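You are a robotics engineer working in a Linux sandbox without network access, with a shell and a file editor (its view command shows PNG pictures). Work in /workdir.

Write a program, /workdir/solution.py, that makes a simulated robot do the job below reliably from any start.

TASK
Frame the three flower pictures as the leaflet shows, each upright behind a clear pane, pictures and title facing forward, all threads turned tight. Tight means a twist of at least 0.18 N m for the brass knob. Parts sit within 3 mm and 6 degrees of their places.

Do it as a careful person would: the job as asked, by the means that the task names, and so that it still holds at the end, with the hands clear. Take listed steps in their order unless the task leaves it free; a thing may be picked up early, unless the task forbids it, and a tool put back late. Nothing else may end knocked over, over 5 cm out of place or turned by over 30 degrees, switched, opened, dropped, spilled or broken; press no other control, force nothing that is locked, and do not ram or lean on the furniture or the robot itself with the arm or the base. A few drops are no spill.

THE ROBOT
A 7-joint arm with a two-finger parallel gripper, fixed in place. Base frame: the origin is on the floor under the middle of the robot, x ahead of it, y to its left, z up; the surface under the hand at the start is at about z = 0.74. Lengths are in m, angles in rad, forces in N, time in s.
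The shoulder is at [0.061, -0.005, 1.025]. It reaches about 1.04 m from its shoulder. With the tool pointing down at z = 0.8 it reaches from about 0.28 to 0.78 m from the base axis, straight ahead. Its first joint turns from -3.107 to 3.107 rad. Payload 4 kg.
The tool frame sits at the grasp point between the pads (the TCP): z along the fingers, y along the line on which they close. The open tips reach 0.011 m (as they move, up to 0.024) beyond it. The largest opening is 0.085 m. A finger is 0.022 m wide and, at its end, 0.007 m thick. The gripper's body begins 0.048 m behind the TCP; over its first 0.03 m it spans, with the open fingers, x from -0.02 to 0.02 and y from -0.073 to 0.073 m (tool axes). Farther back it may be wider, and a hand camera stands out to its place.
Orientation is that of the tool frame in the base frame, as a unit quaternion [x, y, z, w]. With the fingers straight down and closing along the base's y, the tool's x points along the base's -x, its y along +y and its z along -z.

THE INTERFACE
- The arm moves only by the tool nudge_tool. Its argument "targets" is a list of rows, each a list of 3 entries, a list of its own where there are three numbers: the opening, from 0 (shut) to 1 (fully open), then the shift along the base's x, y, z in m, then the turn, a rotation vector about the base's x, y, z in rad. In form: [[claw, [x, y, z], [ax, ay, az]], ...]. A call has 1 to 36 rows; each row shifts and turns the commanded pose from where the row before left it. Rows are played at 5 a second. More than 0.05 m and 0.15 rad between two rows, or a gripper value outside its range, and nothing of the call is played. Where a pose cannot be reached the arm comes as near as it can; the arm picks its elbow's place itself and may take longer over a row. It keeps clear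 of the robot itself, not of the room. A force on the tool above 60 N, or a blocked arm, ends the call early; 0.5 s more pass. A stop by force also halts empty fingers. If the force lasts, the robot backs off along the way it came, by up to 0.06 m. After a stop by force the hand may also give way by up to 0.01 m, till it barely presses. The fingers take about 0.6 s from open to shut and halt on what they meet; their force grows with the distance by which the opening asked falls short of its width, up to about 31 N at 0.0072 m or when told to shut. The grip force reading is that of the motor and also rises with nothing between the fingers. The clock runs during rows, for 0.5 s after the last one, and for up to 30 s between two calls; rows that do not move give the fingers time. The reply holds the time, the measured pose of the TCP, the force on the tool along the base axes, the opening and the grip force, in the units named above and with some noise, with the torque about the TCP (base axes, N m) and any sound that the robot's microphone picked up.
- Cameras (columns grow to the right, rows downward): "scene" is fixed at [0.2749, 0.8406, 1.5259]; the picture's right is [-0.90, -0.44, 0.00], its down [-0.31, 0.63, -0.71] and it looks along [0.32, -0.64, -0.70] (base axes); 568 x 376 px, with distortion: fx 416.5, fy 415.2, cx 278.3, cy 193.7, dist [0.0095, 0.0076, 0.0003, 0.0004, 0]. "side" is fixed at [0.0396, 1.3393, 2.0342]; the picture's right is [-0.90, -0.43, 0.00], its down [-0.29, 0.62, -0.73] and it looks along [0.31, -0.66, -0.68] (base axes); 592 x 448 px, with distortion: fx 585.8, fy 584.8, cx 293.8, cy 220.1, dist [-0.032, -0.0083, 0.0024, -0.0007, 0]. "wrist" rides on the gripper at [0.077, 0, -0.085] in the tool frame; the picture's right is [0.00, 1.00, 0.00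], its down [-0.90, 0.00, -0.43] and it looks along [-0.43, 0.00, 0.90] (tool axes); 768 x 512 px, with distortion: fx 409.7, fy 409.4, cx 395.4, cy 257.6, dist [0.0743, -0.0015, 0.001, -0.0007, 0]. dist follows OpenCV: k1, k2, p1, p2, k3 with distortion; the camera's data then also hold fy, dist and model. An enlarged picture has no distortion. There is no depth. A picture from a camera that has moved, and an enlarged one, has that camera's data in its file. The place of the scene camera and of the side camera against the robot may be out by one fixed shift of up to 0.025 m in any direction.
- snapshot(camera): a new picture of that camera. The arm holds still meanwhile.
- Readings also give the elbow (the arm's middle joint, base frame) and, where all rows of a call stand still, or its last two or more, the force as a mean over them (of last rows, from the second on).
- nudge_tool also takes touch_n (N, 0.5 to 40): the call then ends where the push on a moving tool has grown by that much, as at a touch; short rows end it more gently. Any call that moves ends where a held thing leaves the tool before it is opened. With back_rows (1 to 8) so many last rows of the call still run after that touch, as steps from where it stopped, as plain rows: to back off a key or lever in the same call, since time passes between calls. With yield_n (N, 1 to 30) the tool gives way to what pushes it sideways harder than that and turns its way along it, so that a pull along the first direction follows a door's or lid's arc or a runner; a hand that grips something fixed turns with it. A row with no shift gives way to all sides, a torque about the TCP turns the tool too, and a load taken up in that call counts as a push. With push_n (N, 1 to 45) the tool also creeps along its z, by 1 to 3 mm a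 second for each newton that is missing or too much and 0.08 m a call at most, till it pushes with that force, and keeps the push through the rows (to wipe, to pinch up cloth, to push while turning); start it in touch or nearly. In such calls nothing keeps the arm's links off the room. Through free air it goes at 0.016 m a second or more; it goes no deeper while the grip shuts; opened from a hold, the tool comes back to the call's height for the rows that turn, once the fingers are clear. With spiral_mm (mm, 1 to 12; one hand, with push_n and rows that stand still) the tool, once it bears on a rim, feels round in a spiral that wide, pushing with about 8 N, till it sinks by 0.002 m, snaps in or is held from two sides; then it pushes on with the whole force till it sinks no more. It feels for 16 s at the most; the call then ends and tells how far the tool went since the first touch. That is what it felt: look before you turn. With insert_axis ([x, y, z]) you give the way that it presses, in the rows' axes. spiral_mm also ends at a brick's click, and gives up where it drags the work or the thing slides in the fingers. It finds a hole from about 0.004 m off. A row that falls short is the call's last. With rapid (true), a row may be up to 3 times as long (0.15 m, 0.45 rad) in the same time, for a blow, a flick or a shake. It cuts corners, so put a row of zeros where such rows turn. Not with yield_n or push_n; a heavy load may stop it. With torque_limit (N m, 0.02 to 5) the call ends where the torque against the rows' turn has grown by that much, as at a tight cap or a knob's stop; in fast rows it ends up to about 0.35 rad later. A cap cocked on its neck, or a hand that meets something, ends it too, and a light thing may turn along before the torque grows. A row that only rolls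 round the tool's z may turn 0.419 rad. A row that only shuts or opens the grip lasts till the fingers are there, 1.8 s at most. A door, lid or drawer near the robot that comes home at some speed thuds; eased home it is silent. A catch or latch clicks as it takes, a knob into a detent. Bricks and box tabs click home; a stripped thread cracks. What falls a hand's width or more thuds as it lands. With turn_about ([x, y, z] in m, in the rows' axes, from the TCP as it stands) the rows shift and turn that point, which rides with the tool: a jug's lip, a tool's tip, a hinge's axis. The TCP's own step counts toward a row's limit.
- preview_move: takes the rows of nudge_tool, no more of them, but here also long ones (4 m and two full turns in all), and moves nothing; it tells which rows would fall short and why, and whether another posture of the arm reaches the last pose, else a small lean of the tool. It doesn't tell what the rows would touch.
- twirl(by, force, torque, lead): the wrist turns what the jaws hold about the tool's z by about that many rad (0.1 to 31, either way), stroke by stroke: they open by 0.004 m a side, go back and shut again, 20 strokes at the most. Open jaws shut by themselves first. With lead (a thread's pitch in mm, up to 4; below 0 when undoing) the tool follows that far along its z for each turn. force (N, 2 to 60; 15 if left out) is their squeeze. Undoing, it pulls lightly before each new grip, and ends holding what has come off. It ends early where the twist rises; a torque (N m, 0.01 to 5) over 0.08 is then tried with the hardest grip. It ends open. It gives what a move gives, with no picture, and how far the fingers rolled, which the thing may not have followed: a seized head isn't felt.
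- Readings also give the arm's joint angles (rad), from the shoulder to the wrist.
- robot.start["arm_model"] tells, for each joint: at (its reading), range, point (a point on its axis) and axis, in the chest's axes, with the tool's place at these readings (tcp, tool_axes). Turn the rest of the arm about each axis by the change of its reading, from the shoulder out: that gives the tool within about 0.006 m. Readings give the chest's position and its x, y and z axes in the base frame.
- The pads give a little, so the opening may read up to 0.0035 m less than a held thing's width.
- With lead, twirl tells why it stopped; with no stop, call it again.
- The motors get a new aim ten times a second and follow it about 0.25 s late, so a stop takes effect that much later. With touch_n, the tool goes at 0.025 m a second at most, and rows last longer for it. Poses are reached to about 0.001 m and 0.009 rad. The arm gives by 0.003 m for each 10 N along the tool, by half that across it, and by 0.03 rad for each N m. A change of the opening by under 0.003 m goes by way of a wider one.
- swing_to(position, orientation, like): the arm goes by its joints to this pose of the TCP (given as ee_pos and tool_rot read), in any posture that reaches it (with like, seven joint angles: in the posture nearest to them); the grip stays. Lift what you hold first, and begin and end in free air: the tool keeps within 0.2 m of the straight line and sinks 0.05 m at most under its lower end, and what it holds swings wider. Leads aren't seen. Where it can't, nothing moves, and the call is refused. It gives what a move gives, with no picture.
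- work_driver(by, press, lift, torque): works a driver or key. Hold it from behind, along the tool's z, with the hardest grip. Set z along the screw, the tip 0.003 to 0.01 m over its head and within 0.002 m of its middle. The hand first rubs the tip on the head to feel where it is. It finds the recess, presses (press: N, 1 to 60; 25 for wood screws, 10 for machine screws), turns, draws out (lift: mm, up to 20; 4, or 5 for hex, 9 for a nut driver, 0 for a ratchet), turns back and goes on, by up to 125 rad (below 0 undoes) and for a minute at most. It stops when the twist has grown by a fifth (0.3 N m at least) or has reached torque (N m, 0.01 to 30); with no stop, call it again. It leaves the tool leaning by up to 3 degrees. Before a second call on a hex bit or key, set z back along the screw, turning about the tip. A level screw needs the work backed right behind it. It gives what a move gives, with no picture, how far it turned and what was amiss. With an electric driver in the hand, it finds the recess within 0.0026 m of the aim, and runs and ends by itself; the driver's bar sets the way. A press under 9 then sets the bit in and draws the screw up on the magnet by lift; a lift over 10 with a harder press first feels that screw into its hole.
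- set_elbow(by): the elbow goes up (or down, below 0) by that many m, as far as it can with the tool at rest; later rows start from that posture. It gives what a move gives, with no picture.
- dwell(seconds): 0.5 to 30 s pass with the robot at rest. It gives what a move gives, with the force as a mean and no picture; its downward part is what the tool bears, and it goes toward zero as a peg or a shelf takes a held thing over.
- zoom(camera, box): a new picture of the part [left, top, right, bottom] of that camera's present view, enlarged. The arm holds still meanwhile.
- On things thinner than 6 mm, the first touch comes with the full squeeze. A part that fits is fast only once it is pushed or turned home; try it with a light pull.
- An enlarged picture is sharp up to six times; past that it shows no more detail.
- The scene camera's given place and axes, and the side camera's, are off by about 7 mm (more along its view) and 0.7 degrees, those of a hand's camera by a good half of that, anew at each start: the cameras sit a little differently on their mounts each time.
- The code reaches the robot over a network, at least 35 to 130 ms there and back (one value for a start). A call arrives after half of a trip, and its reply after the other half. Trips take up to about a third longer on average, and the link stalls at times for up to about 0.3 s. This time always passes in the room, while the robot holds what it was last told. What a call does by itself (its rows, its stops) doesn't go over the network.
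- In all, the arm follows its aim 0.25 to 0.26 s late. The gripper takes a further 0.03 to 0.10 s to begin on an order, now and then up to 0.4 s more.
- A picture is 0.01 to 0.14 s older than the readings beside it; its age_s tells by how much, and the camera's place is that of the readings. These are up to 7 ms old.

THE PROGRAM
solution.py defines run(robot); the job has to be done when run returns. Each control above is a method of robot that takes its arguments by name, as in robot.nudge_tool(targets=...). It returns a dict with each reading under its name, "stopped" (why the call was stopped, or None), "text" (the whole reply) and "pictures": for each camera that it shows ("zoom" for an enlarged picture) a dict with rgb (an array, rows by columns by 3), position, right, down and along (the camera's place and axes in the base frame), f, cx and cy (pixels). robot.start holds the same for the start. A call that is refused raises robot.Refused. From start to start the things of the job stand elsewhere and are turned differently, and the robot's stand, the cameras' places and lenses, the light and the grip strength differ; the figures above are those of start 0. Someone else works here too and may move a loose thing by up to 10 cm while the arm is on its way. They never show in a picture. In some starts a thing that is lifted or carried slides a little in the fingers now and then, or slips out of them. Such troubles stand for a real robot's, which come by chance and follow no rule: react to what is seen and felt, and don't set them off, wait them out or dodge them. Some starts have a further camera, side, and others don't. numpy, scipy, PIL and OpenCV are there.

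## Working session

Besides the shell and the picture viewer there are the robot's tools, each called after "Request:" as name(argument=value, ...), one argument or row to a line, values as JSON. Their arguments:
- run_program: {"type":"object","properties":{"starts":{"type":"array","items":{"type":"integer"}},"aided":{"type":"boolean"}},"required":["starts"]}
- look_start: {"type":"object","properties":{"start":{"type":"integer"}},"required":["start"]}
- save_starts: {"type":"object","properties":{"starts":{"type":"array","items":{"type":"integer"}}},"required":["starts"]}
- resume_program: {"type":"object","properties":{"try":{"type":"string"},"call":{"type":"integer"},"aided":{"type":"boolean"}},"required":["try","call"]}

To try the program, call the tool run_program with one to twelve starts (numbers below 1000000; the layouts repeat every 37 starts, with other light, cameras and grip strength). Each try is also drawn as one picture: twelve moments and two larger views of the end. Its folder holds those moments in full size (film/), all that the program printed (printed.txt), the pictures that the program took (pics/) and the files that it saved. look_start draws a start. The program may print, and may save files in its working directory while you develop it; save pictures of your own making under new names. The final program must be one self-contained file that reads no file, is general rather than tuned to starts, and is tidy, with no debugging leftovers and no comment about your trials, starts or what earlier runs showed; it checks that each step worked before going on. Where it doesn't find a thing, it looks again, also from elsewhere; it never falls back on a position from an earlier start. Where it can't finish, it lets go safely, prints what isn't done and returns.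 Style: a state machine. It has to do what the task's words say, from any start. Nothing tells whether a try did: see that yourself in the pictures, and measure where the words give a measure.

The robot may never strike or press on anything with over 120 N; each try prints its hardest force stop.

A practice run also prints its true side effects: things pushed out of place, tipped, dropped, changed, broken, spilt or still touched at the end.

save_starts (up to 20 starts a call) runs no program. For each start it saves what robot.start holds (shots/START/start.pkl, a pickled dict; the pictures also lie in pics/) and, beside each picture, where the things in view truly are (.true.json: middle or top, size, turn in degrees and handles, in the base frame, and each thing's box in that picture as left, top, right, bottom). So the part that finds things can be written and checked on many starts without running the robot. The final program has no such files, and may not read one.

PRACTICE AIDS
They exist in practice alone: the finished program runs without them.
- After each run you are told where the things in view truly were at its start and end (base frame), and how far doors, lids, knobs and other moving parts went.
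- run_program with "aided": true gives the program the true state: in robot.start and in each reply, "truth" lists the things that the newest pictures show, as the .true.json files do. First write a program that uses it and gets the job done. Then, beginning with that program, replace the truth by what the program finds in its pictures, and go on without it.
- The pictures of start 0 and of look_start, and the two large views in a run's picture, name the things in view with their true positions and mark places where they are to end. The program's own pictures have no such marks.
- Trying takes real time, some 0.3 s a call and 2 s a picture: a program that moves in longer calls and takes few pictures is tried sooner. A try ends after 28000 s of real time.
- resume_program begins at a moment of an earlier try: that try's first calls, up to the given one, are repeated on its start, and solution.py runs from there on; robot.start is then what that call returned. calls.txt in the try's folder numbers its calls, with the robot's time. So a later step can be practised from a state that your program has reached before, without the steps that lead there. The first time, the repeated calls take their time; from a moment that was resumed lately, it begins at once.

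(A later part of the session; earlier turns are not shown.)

```bash
cd /workdir; cat src/c_vision.py src/e_room.py
```

```text
# ---------------------------------------------------------------------------------- pictures

class View:
    """A picture with its camera. Views of one camera share the array with its mounting error."""

    def __init__(self, picture, mount, opening=None):
        self.rgb = np.asarray(picture["rgb"])
        self.log = cv2.GaussianBlur(np.log(self.rgb.astype(np.float32) + 12), (0, 0), 0.7)
        self.given = pose(picture["position"], np.column_stack([picture[k] for k in ("right", "down", "along")]))
        self.focal = np.array([picture["f"], picture.get("fy", picture["f"])])
        self.centre = np.array([picture["cx"], picture["cy"]])
        self.dist = picture.get("dist", np.zeros(5))
        self.size = np.array(self.rgb.shape[1::-1])
        self.mount = mount
        self.opening = opening      # of the fingers in a picture of the wrist camera

    @property
    def tool(self):
        return self.given @ inverse(CAMERA)

    @property
    def hand(self):
        return NO_BOXES if self.opening is None else hand(self.opening, 0.002).grown(0.0003).at(self.tool)

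    @property
    def pose(self):
        return self.given @ twist(self.mount)

    @property
    def eye(self):
        return self.pose[:3, 3]

    def pixels(self, local):
        """Where points given in the camera's frame show."""
        x, y = np.clip(local[:, :2] / np.maximum(local[:, 2:], 1e-3), -2, 2).T
        k1, k2, p1, p2, k3 = self.dist
        r = x * x + y * y
        scale = 1 + r * (k1 + r * (k2 + r * k3))
        return self.centre + self.focal * np.column_stack([x * scale + 2 * p1 * x * y + p2 * (r + 2 * x * x),
                                                           y * scale + 2 * p2 * x * y + p1 * (r + 2 * y * y)])

    def project(self, points):
        return self.pixels(apply(inverse(self.pose), points))

    def inside(self, pixels, border=4):
        return np.all((pixels > border) & (pixels < self.size - 1 - border), axis=1)

    def moved_to(self, tool):
        """The wrist camera's view from another pose of the tool, for telling what it would show."""
        view = copy.copy(self)
        view.given = tool @ CAMERA
        return view

    def sees(self, points, boxes=NO_BOXES):
        seen = self.inside(self.project(points)) & ((points - self.eye) @ self.pose[:3, 2] > 0.02)
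        seen[seen] = ~boxes.hide(self.eye, points[seen])
        return seen

    def cover(self, boxes):
        """The mask of the pixels that the boxes cover."""
        mask = np.zeros(self.rgb.shape[:2], np.uint8)
        local = apply(inverse(self.pose), boxes.corners())
        pixels = self.pixels(local[local[..., 2].min(1) > 0.005].reshape(-1, 3))
        for corners in np.round(pixels).astype(np.int32).reshape(-1, 8, 2):
            cv2.fillConvexPoly(mask, cv2.convexHull(corners), 1)
        return mask

    def sample(self, image, pixels):
        grid = pixels.astype(np.float32)
        return cv2.remap(image, grid[..., 0], grid[..., 1], cv2.INTER_LINEAR, borderMode=cv2.BORDER_REPLICATE)

    def edges_near(self, pixels, normals, reach):
        """For each pixel, how far along its normal the best edge lies, and how strong it is."""
        steps = np.arange(-np.ceil(reach) - 1, np.ceil(reach) + 1.1, 0.5)
        across = pixels[:, None] + steps[:, None] * normals[:, None]
        along = (normals[:, ::-1] * (1, -1))[:, None]
        profile = sum(self.sample(self.log, across + k * along) for k in range(-2, 3)) / 5
        slope = profile[:, 2:] - profile[:, :-2]
        grey = slope.mean(2, keepdims=True)
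        strength = np.linalg.norm(grey + 2 * (slope - grey), axis=2)
        before, here, after = strength[:, :-2], strength[:, 1:-1], strength[:, 2:]
        merit = ((here > before) & (here >= after)) * here * np.exp(-(steps[2:-2] / reach) ** 2)
        best = (np.arange(len(pixels)), merit.argmax(1))
        before, here, after = before[best], here[best], after[best]
        offset = steps[2:-2][best[1]] + 0.25 * (before - after) / np.minimum(before - 2 * here + after, -1e-6)
        return offset, here * (merit[best] > 0)


def visible_outline(view, outline, where, boxes):
    """The outline's points that the view shows, with their normals in the picture and their size of a pixel."""
    points, tangents = apply(where, outline[:, :3]), outline[:, 3:6] @ where[:3, :3].T
    side = np.cross(tangents, unit(points - view.eye))
    points = points + outline[:, 6:] * unit(side)
    seen = view.sees(points, boxes) & (np.linalg.norm(side, axis=1) > 0.12)
    points, tangents = points[seen], tangents[seen]
    pixels = view.project(points)
    normals = unit(view.project(points + 1e-4 * tangents) - pixels)[:, ::-1] * (1, -1)
    return points, pixels, normals, (points - view.eye) @ view.pose[:3, 2] / view.focal[0]


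def fit_outline(shape, start, views, spread, reaches, others=NO_BOXES, frame=None, mount_spread=0.0):
    """Moves a shape till its outline lies on the edges in the views.

    spread: how far it may be from start, as three shifts and three turns in frame (its own if
    left out). reaches: how far edges are looked for, in m, round by round. With mount_spread the
    mounting error of the views' camera is fitted too. Gives the pose and the share of the visible
    outline that lies on an edge, for that one of the shape's axes along which it is least.
    """
    frame = start if frame is None else frame
    mount = views[0].mount
    scale = np.r_[spread, np.broadcast_to(mount_spread, 6)]
    state, first_mount, share = np.zeros(12), mount.copy(), 0.0

    def placed():
        return frame @ twist(state[:6] * scale[:6]) @ inverse(frame) @ start

    for reach in reaches:
        where = placed()
        boxes = others + shape.solid.grown(-0.0004).at(where)
        rows, misses, limits, found, holds = [], [], [], [], []
        sights = [(view, shape.outline, where, boxes + view.hand, 1) for view in views]
        if np.any(mount_spread):
            sights += [(view, finger_outline(view.opening), view.tool, NO_BOXES, 0)
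                       for view in views if view.opening and view.opening > 0.02]
        for view, outline, at, blockers, moving in sights:
            points, pixels, normals, size = visible_outline(view, outline, at, blockers)
            if len(points) < 4:
                continue
            offset, strength = view.edges_near(pixels, normals, max(2.0, reach / np.median(size)))
            slope = np.column_stack([np.sum((view.project(points + 1e-5 * axis) - pixels) * normals, 1)
                                     for axis in (X, Y, Z)]) * size[:, None] / 1e-5
            row = []
            for origin, sign in ((frame, moving), (view.pose, -1)):
                row += [sign * slope @ origin[:3, :3], sign * np.cross(points - origin[:3, 3], slope) @ origin[:3, :3]]
            rows.append(np.hstack(row) * scale)
            misses.append(offset * size)
            limits.append(np.maximum(size, 0.0005))
            found.append(strength > 0.035)
            holds.append(moving * (slope @ where[:3, :3]) ** 2)
        if not rows:
            return where, 0.0
        rows, misses, limits, found, holds = map(np.concatenate, (rows, misses, limits, found, holds))
        step = np.zeros(12)
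        for softness in np.geomspace(reach, reach / 4, 6):
            left = misses - rows @ step
            weight = found / (1 + (left / np.maximum(softness, 0.4 * limits)) ** 2) ** 2 / (2 * limits) ** 2
            step = np.linalg.solve(rows.T @ (rows * weight[:, None]) + np.eye(12), rows.T @ (weight * misses) - state)
        state += step
        mount[:] = first_mount + state[6:] * scale[6:]
        on_edge = found & (np.abs(misses - rows @ step) < 1.2 * limits)
        share = float(np.min((on_edge @ holds + 4 * on_edge.mean()) / (holds.sum(0) + 4)))
    return placed(), share


def best_share(shape, where, views, others):
    """The share of the outline that lies on edges, in the best of the views that show most of the shape."""
    points = apply(where, shape.outline[:, :3])
    return max((fit_outline(shape, where, [view], [0.0005] * 3 + [0] * 3, [0.001], others)[1]
                for view in views if view.sees(points, view.hand).mean() > 0.8), default=0.0)


TINTS = np.array([[1 / 3, 1, 1], [1 / 3, 0, -2], [1 / 3, -1, 1]], np.float32)   # log RGB to light, warmth, purple


def plane(frame, height, middle, reach, cell):
    """A grid of points on a level plane: rows run along the frame's x and columns along its y."""
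    xs, ys = (m + cell * np.arange(-round(r / cell), round(r / cell) + 1) for m, r in zip(middle, reach))
    return apply(frame, np.stack(np.broadcast_arrays(xs[:, None], ys, height), -1))


def tints_at(view, points, blockers=NO_BOXES):
    """The tints that a view shows at a grid of points, and where it shows them."""
    pixels = view.project(points.reshape(-1, 3))
    seen = view.inside(pixels).reshape(points.shape[:-1])
    pixels = pixels.reshape(*points.shape[:-1], 2)
    seen &= view.sample(view.cover(view.hand.grown(0.002) + blockers), pixels) == 0
    return view.sample(view.log, pixels) @ TINTS, seen & ((points - view.eye) @ view.pose[:3, 2] > 0)


# ---------------------------------------------------------------------------------- finding the board and the leaflet

BOARD_LEVEL = 0.752     # about; the survey measures it
BOARD_MIDDLE = np.array([(BOARD_SPAN[0] + BOARD_SPAN[1]) / 2, 0])


def find_board(views, shoulder):
    """The board's rough pose and how well it matches: a warm board on a cool table, with a dark foot on it."""
    cell = 0.008
    x, y, _ = plane(pose(), 0, BOARD_MIDDLE, (0.195, 0.435), cell).transpose(2, 0, 1)
    pattern = np.zeros((*x.shape, 3), np.float32)
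    for (x0, x1, y0, y1), tint in ((BOARD_SPAN, (0.3, 0.66, -0.13)), (FOOT_SPAN, (-0.3, 0.5, 0.2))):
        pattern[(x > x0) & (x < x1) & (y > y0) & (y < y1)] = tint
    points = plane(pose(), BOARD_LEVEL, shoulder[:2] + (0.4, 0), (1.05, 1.05), cell)
    total, count = 0, 0
    for view in views:
        tints, seen = tints_at(view, points)
        total, count = total + tints * seen[..., None], count + seen[..., None]
    image = total / np.maximum(count, 1)
    image = (image - np.median(image[count[..., 0] > 0], axis=0)) * (count > 0)
    weights = np.array([0.4, 1, 2], np.float32)
    image, size = np.clip(image * weights, -0.7, 0.7).astype(np.float32), np.array(image.shape[1::-1])
    best = (0.0, pose())
    for degrees in range(0, 360, 2):
        back = cv2.getRotationMatrix2D(((size - 1) / 2).tolist(), degrees, 1)
        turned = cv2.warpAffine(image, back, size.tolist(), flags=cv2.INTER_LINEAR | cv2.WARP_INVERSE_MAP)
        _, match, _, corner = cv2.minMaxLoc(cv2.matchTemplate(turned, pattern * weights, cv2.TM_CCOEFF_NORMED))
        column, row = back @ (*(corner + (np.array(x.shape[::-1]) - 1) / 2), 1)
        board = shifted(turn(Z, degrees), points[0, 0] + (row * cell, column * cell, 0)) @ pose((*-BOARD_MIDDLE, 0))
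        if match > best[0] and apply(inverse(board), shoulder)[0] < BOARD_SPAN[0]:
            best = (match, board)
    return best


def find_leaflet(views, board):
    """The leaflet's pose in the board's frame and by how much its white margin stands out."""
    x0, x1, y0, y1 = LEAFLET_SPAN
    rims = [np.vstack([np.linspace((a, c, 0), (b, d, 0), 10) for a, b, c, d in (
        (x0 + 0.02, x1 - 0.02, y0 - out, y0 - out), (x0 + 0.02, x1 - 0.02, y1 + out, y1 + out),
        (x0 - out, x0 - out, y0 + 0.02, y1 - 0.02), (x1 + out, x1 + out, y0 + 0.02, y1 - 0.02))])
        for out in (-0.006, 0.007)]
    shifts = plane(pose(), 0, (BOARD_SPAN[1] + 0.11, 0), (0.12, 0.25), 0.006).reshape(-1, 1, 3)
    best = (-np.inf, pose())
    for degrees in range(-30, 31, 2):
        lean, total, count = turn(Z, degrees) @ LEAFLET_LEAN, 0, 0
        for view in views:
            (inner, seen), (outer, too) = (tints_at(view, apply(board, apply(lean, rim) + shifts)) for rim in rims)
            total, count = total + np.clip(inner - outer, -0.3, 0.3)[..., 0] * (seen & too), count + (seen & too)
        contrast = (total / np.maximum(count, 1)).mean(1)
        if contrast.max() > best[0]:
            best = (contrast.max(), shifted(lean, shifts[contrast.argmax(), 0]))
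    return best


# ---------------------------------------------------------------------------------- the table top

SEEN = 0.55             # the share of its outline that must lie on edges for a thing to count as seen
CLEARLY_SEEN = 0.75
REGION = dict(middle=(-0.05, 0), reach=(0.28, 0.50))    # where on the table parts are looked for


@dataclass(eq=False)
class Part:
    kind: Kind
    pose: np.ndarray
    place: Place = None     # set once the part sits in it

    @property
    def solid(self):
        return self.kind.solid.at(self.pose)


def extent(kind, where):
    """Half of the part's length along each axis of the frame in which its pose is given."""
    if kind is KNOB and where[2, 2] < 0.7:
        return np.array([0.015, 0.0125, 0.012])
    return np.abs(where[:3, :3]) @ kind.size / 2


def rests(kind, lie, spot):
    """How a part may rest about a spot of the board's frame: flat on board or table, or aslant over the board's edge."""
    half = extent(kind, lie)
    corners = Boxes.of_size(2 * half).at(spot).corners()[0, :, :2]
    beyond = np.c_[BOARD_SPAN[::2] - corners, corners - BOARD_SPAN[1::2]]
    edge = beyond.max(0).argmax()
    flat, overhang, poses = shifted(spot, half[2] * Z) @ lie, beyond[:, edge].max(), []
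    if beyond.mean(0).max() < 0.006:
        poses.append(flat)
    if beyond.min(0).max() > -0.012:
        poses.append(shifted(flat, TABLE_LEVEL * Z))
    if overhang > 0.016 and beyond[:, edge].min() < 0 and kind is not KNOB:
        outward = (-X, -Y, X, Y)[edge]
        hinge = pose(spot[:3, 3] - beyond[:, edge].mean() * outward)
        poses.append(hinge @ turn(np.cross(Z, outward), np.degrees(np.arcsin(-TABLE_LEVEL / overhang))) @ inverse(hinge) @ flat)
    return poses


def likeness(stuff, tints):
    """From -1 to 1: how much these tints, taken against the board's, look like the stuff."""
    _, warmth, purple = np.moveaxis(tints, -1, 0)
    amount = (purple + 0.27 * warmth) / 0.15 if stuff == "walnut" else np.minimum(warmth / 0.5, -purple / 0.25)
    return 2 * np.clip(amount, 0, 1) - 1


class Room:
    """What is known of the things on the table."""

    def __init__(self, board, leaflet):
        self.board = self.foot = board
        self.leaflet = leaflet      # in the board's frame
        self.tint = None            # the board's
        self.parts = []
        self.unknown = []           # poses of sheets in stands that have not been told apart yet
        self.doubtful = []          # parts that were not seen well enough
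        self.tried = []             # places to which a part has been brought

    def obstacles(self, without=None):
        things = sum((p.solid for p in self.parts if p is not without), STANDS.at(self.board) + FOOT_BODY.at(self.foot))
        return GROUND.at(self.board) + things.grown(0.001) + LEAFLET.solid.grown(0.01).at(self.board @ self.leaflet)
< truncated lines 299-303 >
...0.001).at(self.board) + (FOOT.solid.at(self.foot) if foot else NO_BOXES))

    def masks(self):
        """What hides the ground or could be taken for a part."""
        things = STANDS.at(self.board) + FOOT_BODY.at(self.foot) + LEAFLET.solid.at(self.board @ self.leaflet)
        things = sum((FERN.solid.at(where) for where in self.unknown), things)
        return sum((p.solid for p in self.parts if p.kind is not PANE), things).grown(0.0015)

    def missing(self):
        return Counter(place.kind for place in PLACES) - Counter(part.kind for part in self.parts)

    def target(self, place):
        return self.foot @ place.pose

    def unfilled(self):
        return [place for place in PLACES if all(part.place is not place for part in self.parts)]

    def loose(self, *kinds):
        return [part for part in self.parts if part.kind in kinds and part.place is None]

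    def before(self, place):
        """The room as it will be when the first place of this kind has its turn."""
        room, turn_of = copy.copy(self), [p.kind for p in PLACES].index(place.kind)
        room.parts = [Part(p.kind, self.target(p), p) for p in PLACES[:turn_of]] + self.loose(*(p.kind for p in PLACES[turn_of:]))
        return room

    def level(self, where):
        """The board's axes at a pose's position."""
        return pose(where[:3, 3], self.board[:3, :3])

    # Measuring the board and the foot.

    def measure(self, views):
        """Fits the board, the foot and the wrist camera's mounting; gives the share seen."""
        where, _ = fit_outline(PLAIN_FIXTURE, self.board, views, [0.01] * 3 + [0.0005, 0.0005, 0.03],
                               [0.014, 0.01, 0.008, 0.006, 0.004, 0.003, 0.002, 0.0015],
                               mount_spread=[0.004] * 3 + [0.005] * 3)
        self.board, share = fit_outline(FIXTURE, where, views, [0.003] * 3 + [0.0005, 0.0005, 0.005],
                                        [0.0015, 0.001, 0.001], mount_spread=[0.002] * 3 + [0.003] * 3)
        self.foot, leaflet = self.board, self.board @ self.leaflet
        leaflet, seen = fit_outline(LEAFLET, leaflet, views, [0.01, 0.01, 0.001, 0.005, 0.02, 0.03],
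                                    [0.014, 0.01, 0.006, 0.004, 0.003, 0.002], self.blockers(), self.level(leaflet))
        note("leaflet", seen, off(self.board @ self.leaflet, leaflet, self.level(leaflet)))
        if seen > CLEARLY_SEEN:
            self.leaflet = inverse(self.board) @ leaflet
        samples = [tints_at(view, plane(self.board, 0, BOARD_MIDDLE, (0.16, 0.4), 0.01), self.masks()) for view in views]
        self.tint = np.median(np.vstack([tints[seen] for tints, seen in samples]), axis=0)
        return share

    def fit_foot(self, views, reaches):
        return fit_outline(FOOT, self.foot, views, [0.005, 0.005, 0, 0, 0, 0.03], reaches, self.blockers(foot=False))

    def move_foot(self, where):
        for part in self.parts:
            if part.place:
                part.pose = where @ inverse(self.foot) @ part.pose
        self.foot = where

    # Finding parts.

    def take_stock(self, views, least_share):
        """Adds the missing parts that the views show."""
        self.doubtful = []
        self.find_standing(views)
        self.find_placed(views, least_share)
        for kind in (RAIL, POST, KNOB):
            if kind in self.missing():
                self.find_lying(kind, views, least_share)

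    def fit_upright(self, kind, start, views, without=None):
        """Fits a part that stands about so, and may sit too high."""
        return fit_outline(kind, start, views, [0.002, 0.002, 0.004, 0.01, 0.01, 0.03], [0.003, 0.002, 0.001, 0.001],
                           self.blockers(without))

    def find_placed(self, views, least_share):
        """A part that was lost on the way to its place may sit in it, or be stuck part of the way in."""
        for place in self.tried:
            if place.kind in self.missing() and place in self.unfilled():
                kind, target = place.kind, self.target(place)
                fits = [self.fit_upright(kind, shifted(target, rise * Z), views) for rise in np.arange(0, place.entry + 0.003, 0.005)]
                where, share = max(fits, key=lambda fit: fit[1] - distance(fit[0], target))
                note("placed?", kind.name, round(share, 2), off(target, where))
                if len(views) > 1 and share > least_share and np.linalg.norm((where - target)[:2, 3]) < 0.004:
                    self.parts.append(Part(kind, target, place) if place.seats(target, where) else Part(kind, where))

    def free_stands(self, kind, without=None):
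        poses = [self.board @ pose((x, y, kind.size[2] / 2)) for x, y in kind.stands]
        return [where for where in poses if all(distance(where, p.pose) > 0.015 for p in self.parts if p is not without)]

    def standing(self, kind, views):
        """For each stand that is not known to be taken: the pose of such a sheet in it, and whether one shows there."""
        blockers = self.blockers()
        poses = [fit_outline(kind, start, views, [0.001, 0.002, 0.0003, 0.002, 0.01, 0.01], [0.002, 0.0015, 0.001], blockers)[0]
                 for start in self.free_stands(kind)]
        fits = sorted(((best_share(kind, where, views, blockers), where) for where in poses), key=lambda fit: -fit[0])
        note("standing", kind.name, [round(share, 2) for share, _ in fits])
        return [(where, share > 0.45) for share, where in fits]

    def find_standing(self, views):
        """Pictures are told by their fronts; once they are all known, the other sheets of their size are panes."""
        if PLATE in self.missing():
            self.parts += [Part(PLATE, where) for where, shows in self.standing(PLATE, views) if shows]
        sheets = self.standing(PANE, views) if self.missing().keys() & {PANE, *FRONTS} else []
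        matches = [(match, kind, where, half_turn) for where, _ in sheets for half_turn in HALF_TURNS
                   for kind, match in self.fronts_at(where @ half_turn, views).items()]
        note("fronts", [(round(float(m[0]), 2), m[1].name[:4]) for m in sorted(matches, key=lambda match: -match[0])[:7]])
        for match, kind, where, half_turn in sorted(matches, key=lambda found: -found[0]):
            if match > 0.8 and kind in self.missing():
                self.parts.append(Part(kind, where @ half_turn))
                sheets = [sheet for sheet in sheets if sheet[0] is not where]
        self.unknown = [where for where, shows in sheets if shows]
        if not self.missing().keys() & FRONTS.keys():
            self.parts += [Part(PANE, where) for where in self.unknown[:self.missing()[PANE]]]
            self.unknown = []

    def fronts_at(self, where, views, without=None):
        """For each picture, up to 1: how well its front matches what the views show on the front of a sheet."""
        z, y = np.meshgrid(np.linspace(0.042, -0.042, 36), np.linspace(0.038, -0.038, 30), indexing="ij")
        points, matches = apply(where, np.stack([0 * y - 0.0015, y, z], -1)), dict.fromkeys(FRONTS, 0.0)
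        for view in views:
            seen = view.sees(points.reshape(-1, 3), view.hand + self.blockers(without)).reshape(6, 6, 5, 6).all((1, 3))
            if seen.mean() > 0.6 and -where[:3, 0] @ unit(view.eye - where[:3, 3]) > 0.2:
                patches = tints_at(view, points)[0].reshape(6, 6, 5, 6, 3).mean((1, 3))[seen][:, 1:]
                patches -= patches.mean(0)
                for kind, front in FRONTS.items():
                    match = patches.ravel() @ unit((front[seen] - front[seen].mean(0)).ravel())
                    matches[kind] = max(matches[kind], match / np.hypot(np.linalg.norm(patches), 0.3))
        return matches

    def likely_spots(self, kind, lie, views):
        """Where in the board's frame, and turned how, the views show a patch of the part's stuff and size."""
        cell, half, masks = 0.003, extent(kind, lie), self.masks()
        points, total, count = plane(pose(), half[2], cell=cell, **REGION), 0, 0
        for view in views:
            tints, seen = tints_at(view, apply(self.board, points), masks)
            total, count = total + likeness(kind.stuff, tints - self.tint) * seen, count + seen
        image = (total / np.maximum(count, 1)).astype(np.float32)
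        offsets = plane(pose(), 0, (0, 0), [np.hypot(*half[:2]) + 0.016] * 2, cell)
        turns = [turn(Z, degrees) for degrees in np.linspace(0, 180, round(8 + 500 * half[:2].max()), endpoint=False)]
        scores = []
        for yaw in turns:
            beyond = (np.abs(apply(inverse(yaw), offsets)[..., :2]) - half[:2]).max(-1)
            inner, ring = beyond < 0, (beyond > 0.004) & (beyond < 0.014)
            scores.append(cv2.filter2D(image, -1, np.float32(inner / inner.sum() - 0.5 * ring / ring.sum()),
                                       borderType=cv2.BORDER_CONSTANT))
        score, yaws = np.max(scores, axis=0), np.argmax(scores, axis=0)
        peaks = np.argwhere((score == cv2.dilate(score, np.ones((11, 11)))) & (score > 0.4))
        return [(score[i, j], shifted(turns[yaws[i, j]], points[i, j] * (1, 1, 0))) for i, j in peaks]

    def looks_like(self, kind, where, views):
        """From -1 to 1: how much the views show the part's stuff along its middle."""
        axis = np.eye(3)[kind.size.argmax()] * kind.size.max()
        middle = circle(0.008 * Z, 0.007, 15)[:, :3] if kind is KNOB else np.linspace(-0.4 * axis, 0.4 * axis, 15)
        points, masks, values = apply(where, middle), self.masks(), []
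        for view in views:
            tints = view.sample(view.log, view.project(points)[None])[0] @ TINTS
            values += list(likeness(kind.stuff, tints - self.tint)[view.sees(points, masks + view.hand)])
        return sum(values) / (len(values) + 3)

    def find_lying(self, kind, views, least_share):
        spots = [(score, lie, spot) for lie in kind.lies for score, spot in self.likely_spots(kind, lie, views)]
        fits = []
        for score, lie, spot in sorted(spots, key=lambda found: -found[0])[:20]:
            spins = range(0, 360, 45) if kind is KNOB and lie[2, 2] < 0.7 else [0]
            for start in (self.board @ rest for degrees in spins for rest in rests(kind, lie, spot @ turn(Z, degrees))):
                if any(share > CLEARLY_SEEN and not kind.solid.at(where).clear_of(kind.solid.at(start), 0)
                       for where, share in fits) or self.looks_like(kind, start, views) < 0.1:
                    continue
                fits.append(self.fit_lying(kind, start, views, [0.008, 0.006, 0.004, 0.003, 0.002, 0.001]))
                note("  cand", kind.name, round(float(score), 2), apply(inverse(self.board), start[:3, 3]), start[2, :3], round(fits[-1][1], 2), off(start, fits[-1][0], self.level(start)), self.looks_like(kind, start, views), self.looks_like(kind, fits[-1][0], views)) if LOUD else 0
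        for where, share in sorted(fits, key=lambda fit: -fit[1]):
            if share > 0.4 and kind in self.missing() and kind.solid.at(where).gap(self.obstacles()[2:]) > -0.012 \
                    and self.looks_like(kind, where, views) > 0.3:
                where, share = self.fit_lying(kind, where, views, [0.002, 0.001, 0.001])
                share = (share + best_share(kind, where, views, self.blockers())) / 2
                note("found" if share > least_share else "weak", kind.name, round(share, 2), apply(inverse(self.board), where[:3, 3]))
                (self.parts if share > least_share else self.doubtful).append(Part(kind, where))

    def fit_lying(self, kind, start, views, reaches):
        """Fits a part that rests about so. One that lies flat stays flat."""
        aslant = 0.3 < np.abs(start[:3, :3].T @ self.board[:3, 2]).max() < 0.9999 and kind is not KNOB
        spread = [0.006, 0.006] + ([0.003, 0.1, 0.1] if aslant else [0, 0, 0]) + [0.004 / extent(kind, start).max()]
        return fit_outline(kind, start, views, spread, reaches, self.blockers(), self.level(start))

    def loose_near(self, part):
        """The part and the loose ones that lie round it."""
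        return [part] + [p for p in self.parts if p is not part and not p.place and not p.kind.stands
                         and np.linalg.norm((p.pose - part.pose)[:2, 3]) < 0.1]

    def hiding_places(self, focus):
        """Patches worth looking at for the missing parts: their middles, normals and weights."""
        missing, patches = self.missing(), []
        if missing.keys() - {PANE, PLATE, *FRONTS} or focus is not None:
            for point in plane(self.board, 0.015, cell=0.03, **REGION).reshape(-1, 3):
                outside = np.abs(apply(inverse(self.board), point)[:2] - BOARD_MIDDLE) - (0.2, 0.41)
                near = 0 if focus is None else 8 * np.exp(-np.sum((point - focus)[:2] ** 2) / 0.12 ** 2)
                patches.append((point, Z, (1 if outside.max() < 0 else 0.2) + near))
        patches += [(corner, Z, 40) for part in self.doubtful if part.kind in missing
                    for corner in part.kind.solid.at(shifted(part.pose, 0.002 * Z)).corners().reshape(-1, 3)[:8]]
        patches += [(corner, Z, 30) for place in self.unfilled() if place.kind in missing and place in self.tried
                    for corner in place.kind.solid.at(shifted(self.target(place), 0.002 * Z)).corners()[0, 1::2]]
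        stands = self.unknown if missing.keys() & FRONTS.keys() and self.unknown else []
        stands = stands or [where for kind in missing if kind.stands for where in self.free_stands(kind)]
        for where, side, y, z in itertools.product(stands, (-1, 1), (-0.03, 0.03), (-0.03, 0.04)):
            patches.append((apply(where, np.array([side * 0.003, y, z])), side * where[:3, 0], 12 if side < 0 else 1))
        return [np.array(column) for column in zip(*patches)]

    # Places for putting a part down.

    def spots(self, part):
        """Free stands or free places on the board, each with a cost."""
        kind, obstacles, found = part.kind, self.obstacles(part)[2:], []
        if kind.stands:
            return [(where @ half_turn, 0.0) for where in self.free_stands(kind, part) for half_turn in HALF_TURNS[:2]]
        low, high = np.array(BOARD_SPAN[::2]) + 0.008, np.array(BOARD_SPAN[1::2]) - 0.008
        random = np.random.default_rng(0)
        for _ in range(2500):
            rest = turn(Z, 15 * random.integers(24)) @ kind.alike[random.integers(len(kind.alike))]
            half = extent(kind, rest)
            xy = random.uniform(low, high)
            if (xy - half[:2] > low).all() and (xy + half[:2] < high).all():
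                spot = self.board @ shifted(rest, (*xy, half[2]))
                gap = kind.solid.at(spot).gap(obstacles)
                if gap > 0.012:
                    found.append((spot, 15 * (0.03 - gap)))
            if len(found) == 120:
                break
        return found
```

```bash
cd /workdir; cat src/f_plan.py
```

```text
# ---------------------------------------------------------------------------------- planning

STANDOFF = 0.07         # from here the hand looks at a part before it goes in
LIFT = 0.03
NARROW_PLAY = 0.006     # for the fingers, where a part lies close to something
REGRASP_COST = 1.5
EARLY_COST = 1.0
TROUBLE_COST = 1.2      # of a pose of the tool like one at which a step has failed


@dataclass(eq=False)
class Transfer:
    """One pick and put: with the part seen as turned by alike, the hand takes it by grasp and brings it to target."""
    part: Part
    alike: np.ndarray
    grasp: Grasp
    target: np.ndarray
    place: Place            # None where the part is only put down
    fall: float
    cost: float

    @property
    def pick(self):
        return self.part.pose @ self.alike @ self.grasp.tool

    @property
    def entry(self):
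        return self.place.entry if self.place else self.part.kind.slot_depth


def backed(tool, by):
    return tool @ pose(-by * Z)


class Planner:
    """Chooses among the grasps for one part."""

    def __init__(self, arm, room, part, troubles=(), grasps=None):
        self.arm, self.room, self.part, self.kind, self.troubles = arm, room, part, part.kind, troubles
        self.obstacles = room.obstacles(part)
        self.grasps = grasps or self.kind.grasps
        self.tools = np.array([g.tool for g in self.grasps])
        self.costs = np.array([g.cost for g in self.grasps])
        self.checked = {}

    def strain(self, where, rise, among=slice(None)):
        tools = where @ self.tools[among]
        strain = np.max([self.arm.strain(t) for t in (tools, backed(tools, STANDOFF), pose(rise * Z) @ tools)], axis=0)
        return strain + sum(TROUBLE_COST * ((np.abs(tools - trouble) * (1, 1, 1, 8)).max((1, 2)) < 0.2)
                            for trouble in self.troubles)

    def has_room(self, where, index):
        """Whether the hand can come and go for this grasp."""
        key = (where.tobytes(), index)
        if key not in self.checked:
            grasp = self.grasps[index]
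            tool, spare = where @ grasp.tool, 0.4 * (grasp.play - NARROW_PLAY)
            poses = [backed(tool, by) for by in (0, 0.02, 0.045, STANDOFF)] + [shifted(tool, LIFT * Z)]
            self.checked[key] = (hand(grasp.width, spare).at(tool).clear_of(self.obstacles, 0.0012)
                                 and hand(grasp.opening, spare).at(poses).clear_of(self.obstacles, 0.0012)
                                 and hand(grasp.opening, 0.001).at(grasp.tool).clear_of(self.kind.solid, 0.0012))
        return self.checked[key]

    def endings(self, place):
        """The grasps that can set the part into its place, the best first: their indices, costs and the part's falls."""
        target = self.room.target(place)
        costs = self.costs + [self.kind.tilt_cost(g) for g in self.grasps] + self.strain(target, place.entry + 0.035)
        falls = np.full(len(costs), np.inf)
        for index in np.flatnonzero(np.isfinite(costs)):
            falls[index] = next((fall for fall in np.arange(0, self.kind.fall + 0.001, 0.004)
                                 if self.has_room(shifted(target, (fall - 0.002) * Z), index)), np.inf)
        costs += 8 * falls
        indices = np.argsort(costs)[:np.isfinite(costs).sum()]
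        return indices, costs[indices], falls[indices]

    def best(self, where, indices, costs):
        """The cheapest of these grasps with which the part can be taken from where: (cost, alike, rank)."""
        totals = np.array([costs + self.strain(where @ alike, LIFT, indices) for alike in self.kind.alike])
        for flat in np.argsort(totals, axis=None)[:np.isfinite(totals).sum()]:
            which, rank = np.unravel_index(flat, totals.shape)
            if self.has_room(where @ self.kind.alike[which], indices[rank]):
                return totals[which, rank], self.kind.alike[which], rank
        return np.inf, None, None

    def transfer(self, place):
        """The next pick and put towards the place: straight there, or by way of a spot for a new grip."""
        indices, costs, falls = self.endings(place)
        cost, alike, rank = self.best(self.part.pose, indices, costs)
        straight = None if alike is None else Transfer(self.part, alike, self.grasps[indices[rank]],
                                                       self.room.target(place), place, falls[rank], cost)
        if cost < costs.min(initial=np.inf) + REGRASP_COST:
            return straight
        return self.detour(place, self, cost) or straight

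    def detour(self, place, later, limit=np.inf):
        """The pick and put to a spot from which the later planner can bring the part to its place, if under the limit."""
        indices, costs, _ = later.endings(place)
        strains = self.strain(self.part.pose, LIFT)
        firsts = np.array([i for i in np.flatnonzero(np.isfinite(strains)) if self.has_room(self.part.pose, i)], int)
        if len(firsts) == 0 or len(indices) == 0:
            return None
        options, chosen = [], None
        for spot, extra in self.room.spots(self.part):
            first = self.costs[firsts] + strains[firsts] + self.strain(spot, LIFT, firsts) + REGRASP_COST + extra
            second = min(np.min(costs + later.strain(spot @ alike, LIFT, indices)) for alike in self.kind.alike)
            options.append((first.min() + second, first, spot))
        for bound, first, spot in sorted(options, key=lambda option: option[0])[:60]:
            if bound >= limit - 0.1:
                break
            rank = next((r for r in np.argsort(first)[:np.isfinite(first).sum()] if self.has_room(spot, firsts[r])), None)
            total = np.inf if rank is None else first[rank] + later.best(spot, indices, costs)[0]
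            if total < limit:
                limit, chosen = total, Transfer(self.part, pose(), self.grasps[firsts[rank]], spot, None, 0.0, total)
        return chosen

    def parking(self):
        """The best spot for putting the part down with the first grasp, or None."""
        options = [(extra + self.strain(spot, LIFT)[0] + 2 * distance(spot, self.arm.pose), spot)
                   for spot, extra in self.room.spots(self.part)]
        return next((spot for cost, spot in sorted(options, key=lambda option: option[0])
                     if np.isfinite(cost) and self.has_room(spot, 0)), None)


def awkward_grasps(part):
    """For a part that the usual grasps cannot get at: narrow ones, and ones that only serve to take it elsewhere."""
    kind = part.kind
    grasps = [replace(grasp, play=NARROW_PLAY, cost=grasp.cost + 1) for grasp in kind.grasps]
    along, up = np.eye(3)[kind.size.argmax()], np.eye(3)[np.abs(part.pose[2, :3]).argmax()]
    if kind not in (RAIL, POST) or along @ up:
        return grasps
    up = up * np.sign(part.pose[2, :3] @ up)
    across = np.cross(along, up)
    length, width, height = (abs(kind.size @ axis) for axis in (along, across, up))
    for cant, side, tilt in itertools.product((0, -9, 9, -17, 17), (1, -1), range(-60, 61, 10)):
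        rotation = (turn(along, cant) @ turn(across, tilt))[:3, :3] @ np.column_stack([side * along, side * across, -up])
        down, slant = apply(turn(along, cant), -up), abs(np.sin(np.radians(cant)))
        level = (width * slant + height * up @ down) / 2 - 0.011 * abs(np.sin(np.radians(tilt)))
        for shift, depth, play in itertools.product(np.linspace(-0.3, 0.3, 7), (0.0035, 0.006, 0.009), (NARROW_PLAY, 0.011)):
            if depth > 0.004 or abs(tilt) <= 10:
                tips = shift * length * along + (level + depth) * down
                cost = 1 + 0.01 / depth + 0.01 / play + 5 * slant + 20 * length * abs(shift) + abs(tilt) / 100
                grasps.append(Grasp(pose(tips - tip_reach(width) * rotation[:, 2], rotation),
                                    width + 0.6 * height * slant, np.inf, cost, play))
    return grasps


def next_transfer(arm, room, place, troubles):
    """The best pick and put towards filling the place, or None."""
    for awkward in (False, True):
        options = [Planner(arm, room, part, troubles, awkward and awkward_grasps(part)).transfer(place)
                   for part in room.loose(place.kind)]
        if any(options):
            return min(filter(None, options), key=lambda option: option.cost)
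    return None


def early_transfer(arm, room, troubles):
    """A pick and put for a part that the hand could hardly get at once the frame stands before it, or None."""
    for part in room.loose(RAIL, KNOB):
        place = next(place for place in PLACES if place.kind is part.kind)
        later = Planner(arm, room.before(place), part)
        plan = later.transfer(place)
        transfer = Planner(arm, room, part, troubles).detour(place, later, plan.cost - EARLY_COST if plan else np.inf)
        if transfer is None and plan is None:
            transfer = Planner(arm, room, part, troubles, awkward_grasps(part)).detour(place, later)
        if transfer:
            return transfer
    return None


# ---------------------------------------------------------------------------------- places to look from

def camera_over(frame, point, away, bearing, tilt):
    """The tool pose from which the wrist camera looks at a point; bearing and tilt are taken in the frame."""
    rotation = (frame @ turn(Z, bearing) @ turn(Y, -tilt))[:3, :3] @ FORWARD
    camera = pose(rotation=rotation) @ CAMERA
    return pose(point - away * camera[:3, 2] - camera[:3, 3], rotation)


def stance(arm, obstacles, frame, point, away, bearing, tilt):
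    """The easy pose that comes nearest to looking at a point of the frame in this way."""
    options = []
    for farther, aside, steeper in itertools.product((0, -0.05, 0.05), range(-60, 61, 15), range(-45, 46, 15)):
        tool = camera_over(frame, apply(frame, np.array(point)), away + farther, bearing + aside, tilt - steeper)
        options.append((abs(farther) / 0.1 + abs(aside) / 40 + abs(steeper) / 40 + arm.strain(tool), tool))
    for cost, tool in sorted(options, key=lambda option: option[0]):
        if np.isfinite(cost) and hand(arm.claw).at(tool).clear_of(obstacles, 0.02):
            return tool
    raise Setback("there is no place to look from")


def shown(view, points, normals, blockers):
    """Which of these patches a view shows from near enough and squarely enough."""
    rays = view.eye - points
    good = (np.linalg.norm(rays, axis=1) < 0.55) & (np.sum(unit(rays) * normals, 1) > 0.5)
    good &= view.inside(view.project(points), 30)
    good[good] = view.sees(points[good], blockers + view.hand.grown(0.004))
    return good


def vantage(arm, room, obstacles, views, points, normals, weights):
    """The easy pose from which the wrist camera shows most of what the views so far have missed."""
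    random, blockers = np.random.default_rng(len(views)), room.blockers()
    weights = weights * 0.25 ** sum(shown(view, points, normals, blockers) for view in views)
    ahead, options = unit((room.board[:3, 3] - arm.shoulder)[:2]), []
    for point in points[random.choice(len(points), 400, p=weights / weights.sum())]:
        bearing = np.degrees(np.arctan2(*(point - arm.shoulder)[1::-1])) + random.uniform(-70, 70)
        tool = camera_over(pose(), point, random.uniform(0.25, 0.42), bearing, random.uniform(-15, 75))
        tool = tool @ pose(-random.uniform(0, 0.1) * X)
        strain, facing = arm.strain(tool), unit((backed(tool, arm.hand_length)[:3, 3] - arm.shoulder)[:2]) @ ahead
        if strain < 1 and facing > 0.3 and hand(arm.claw).at(tool).clear_of(obstacles, 0.02):
            gain = weights[shown(arm.last_view.moved_to(tool), points, normals, blockers)].sum()
            options.append((gain * (1 - 0.4 * strain - 0.3 * distance(tool, arm.pose)), tool))
    if not options:
        raise Setback("there is no place to look from")
    return max(options, key=lambda option: option[0])[1]
```

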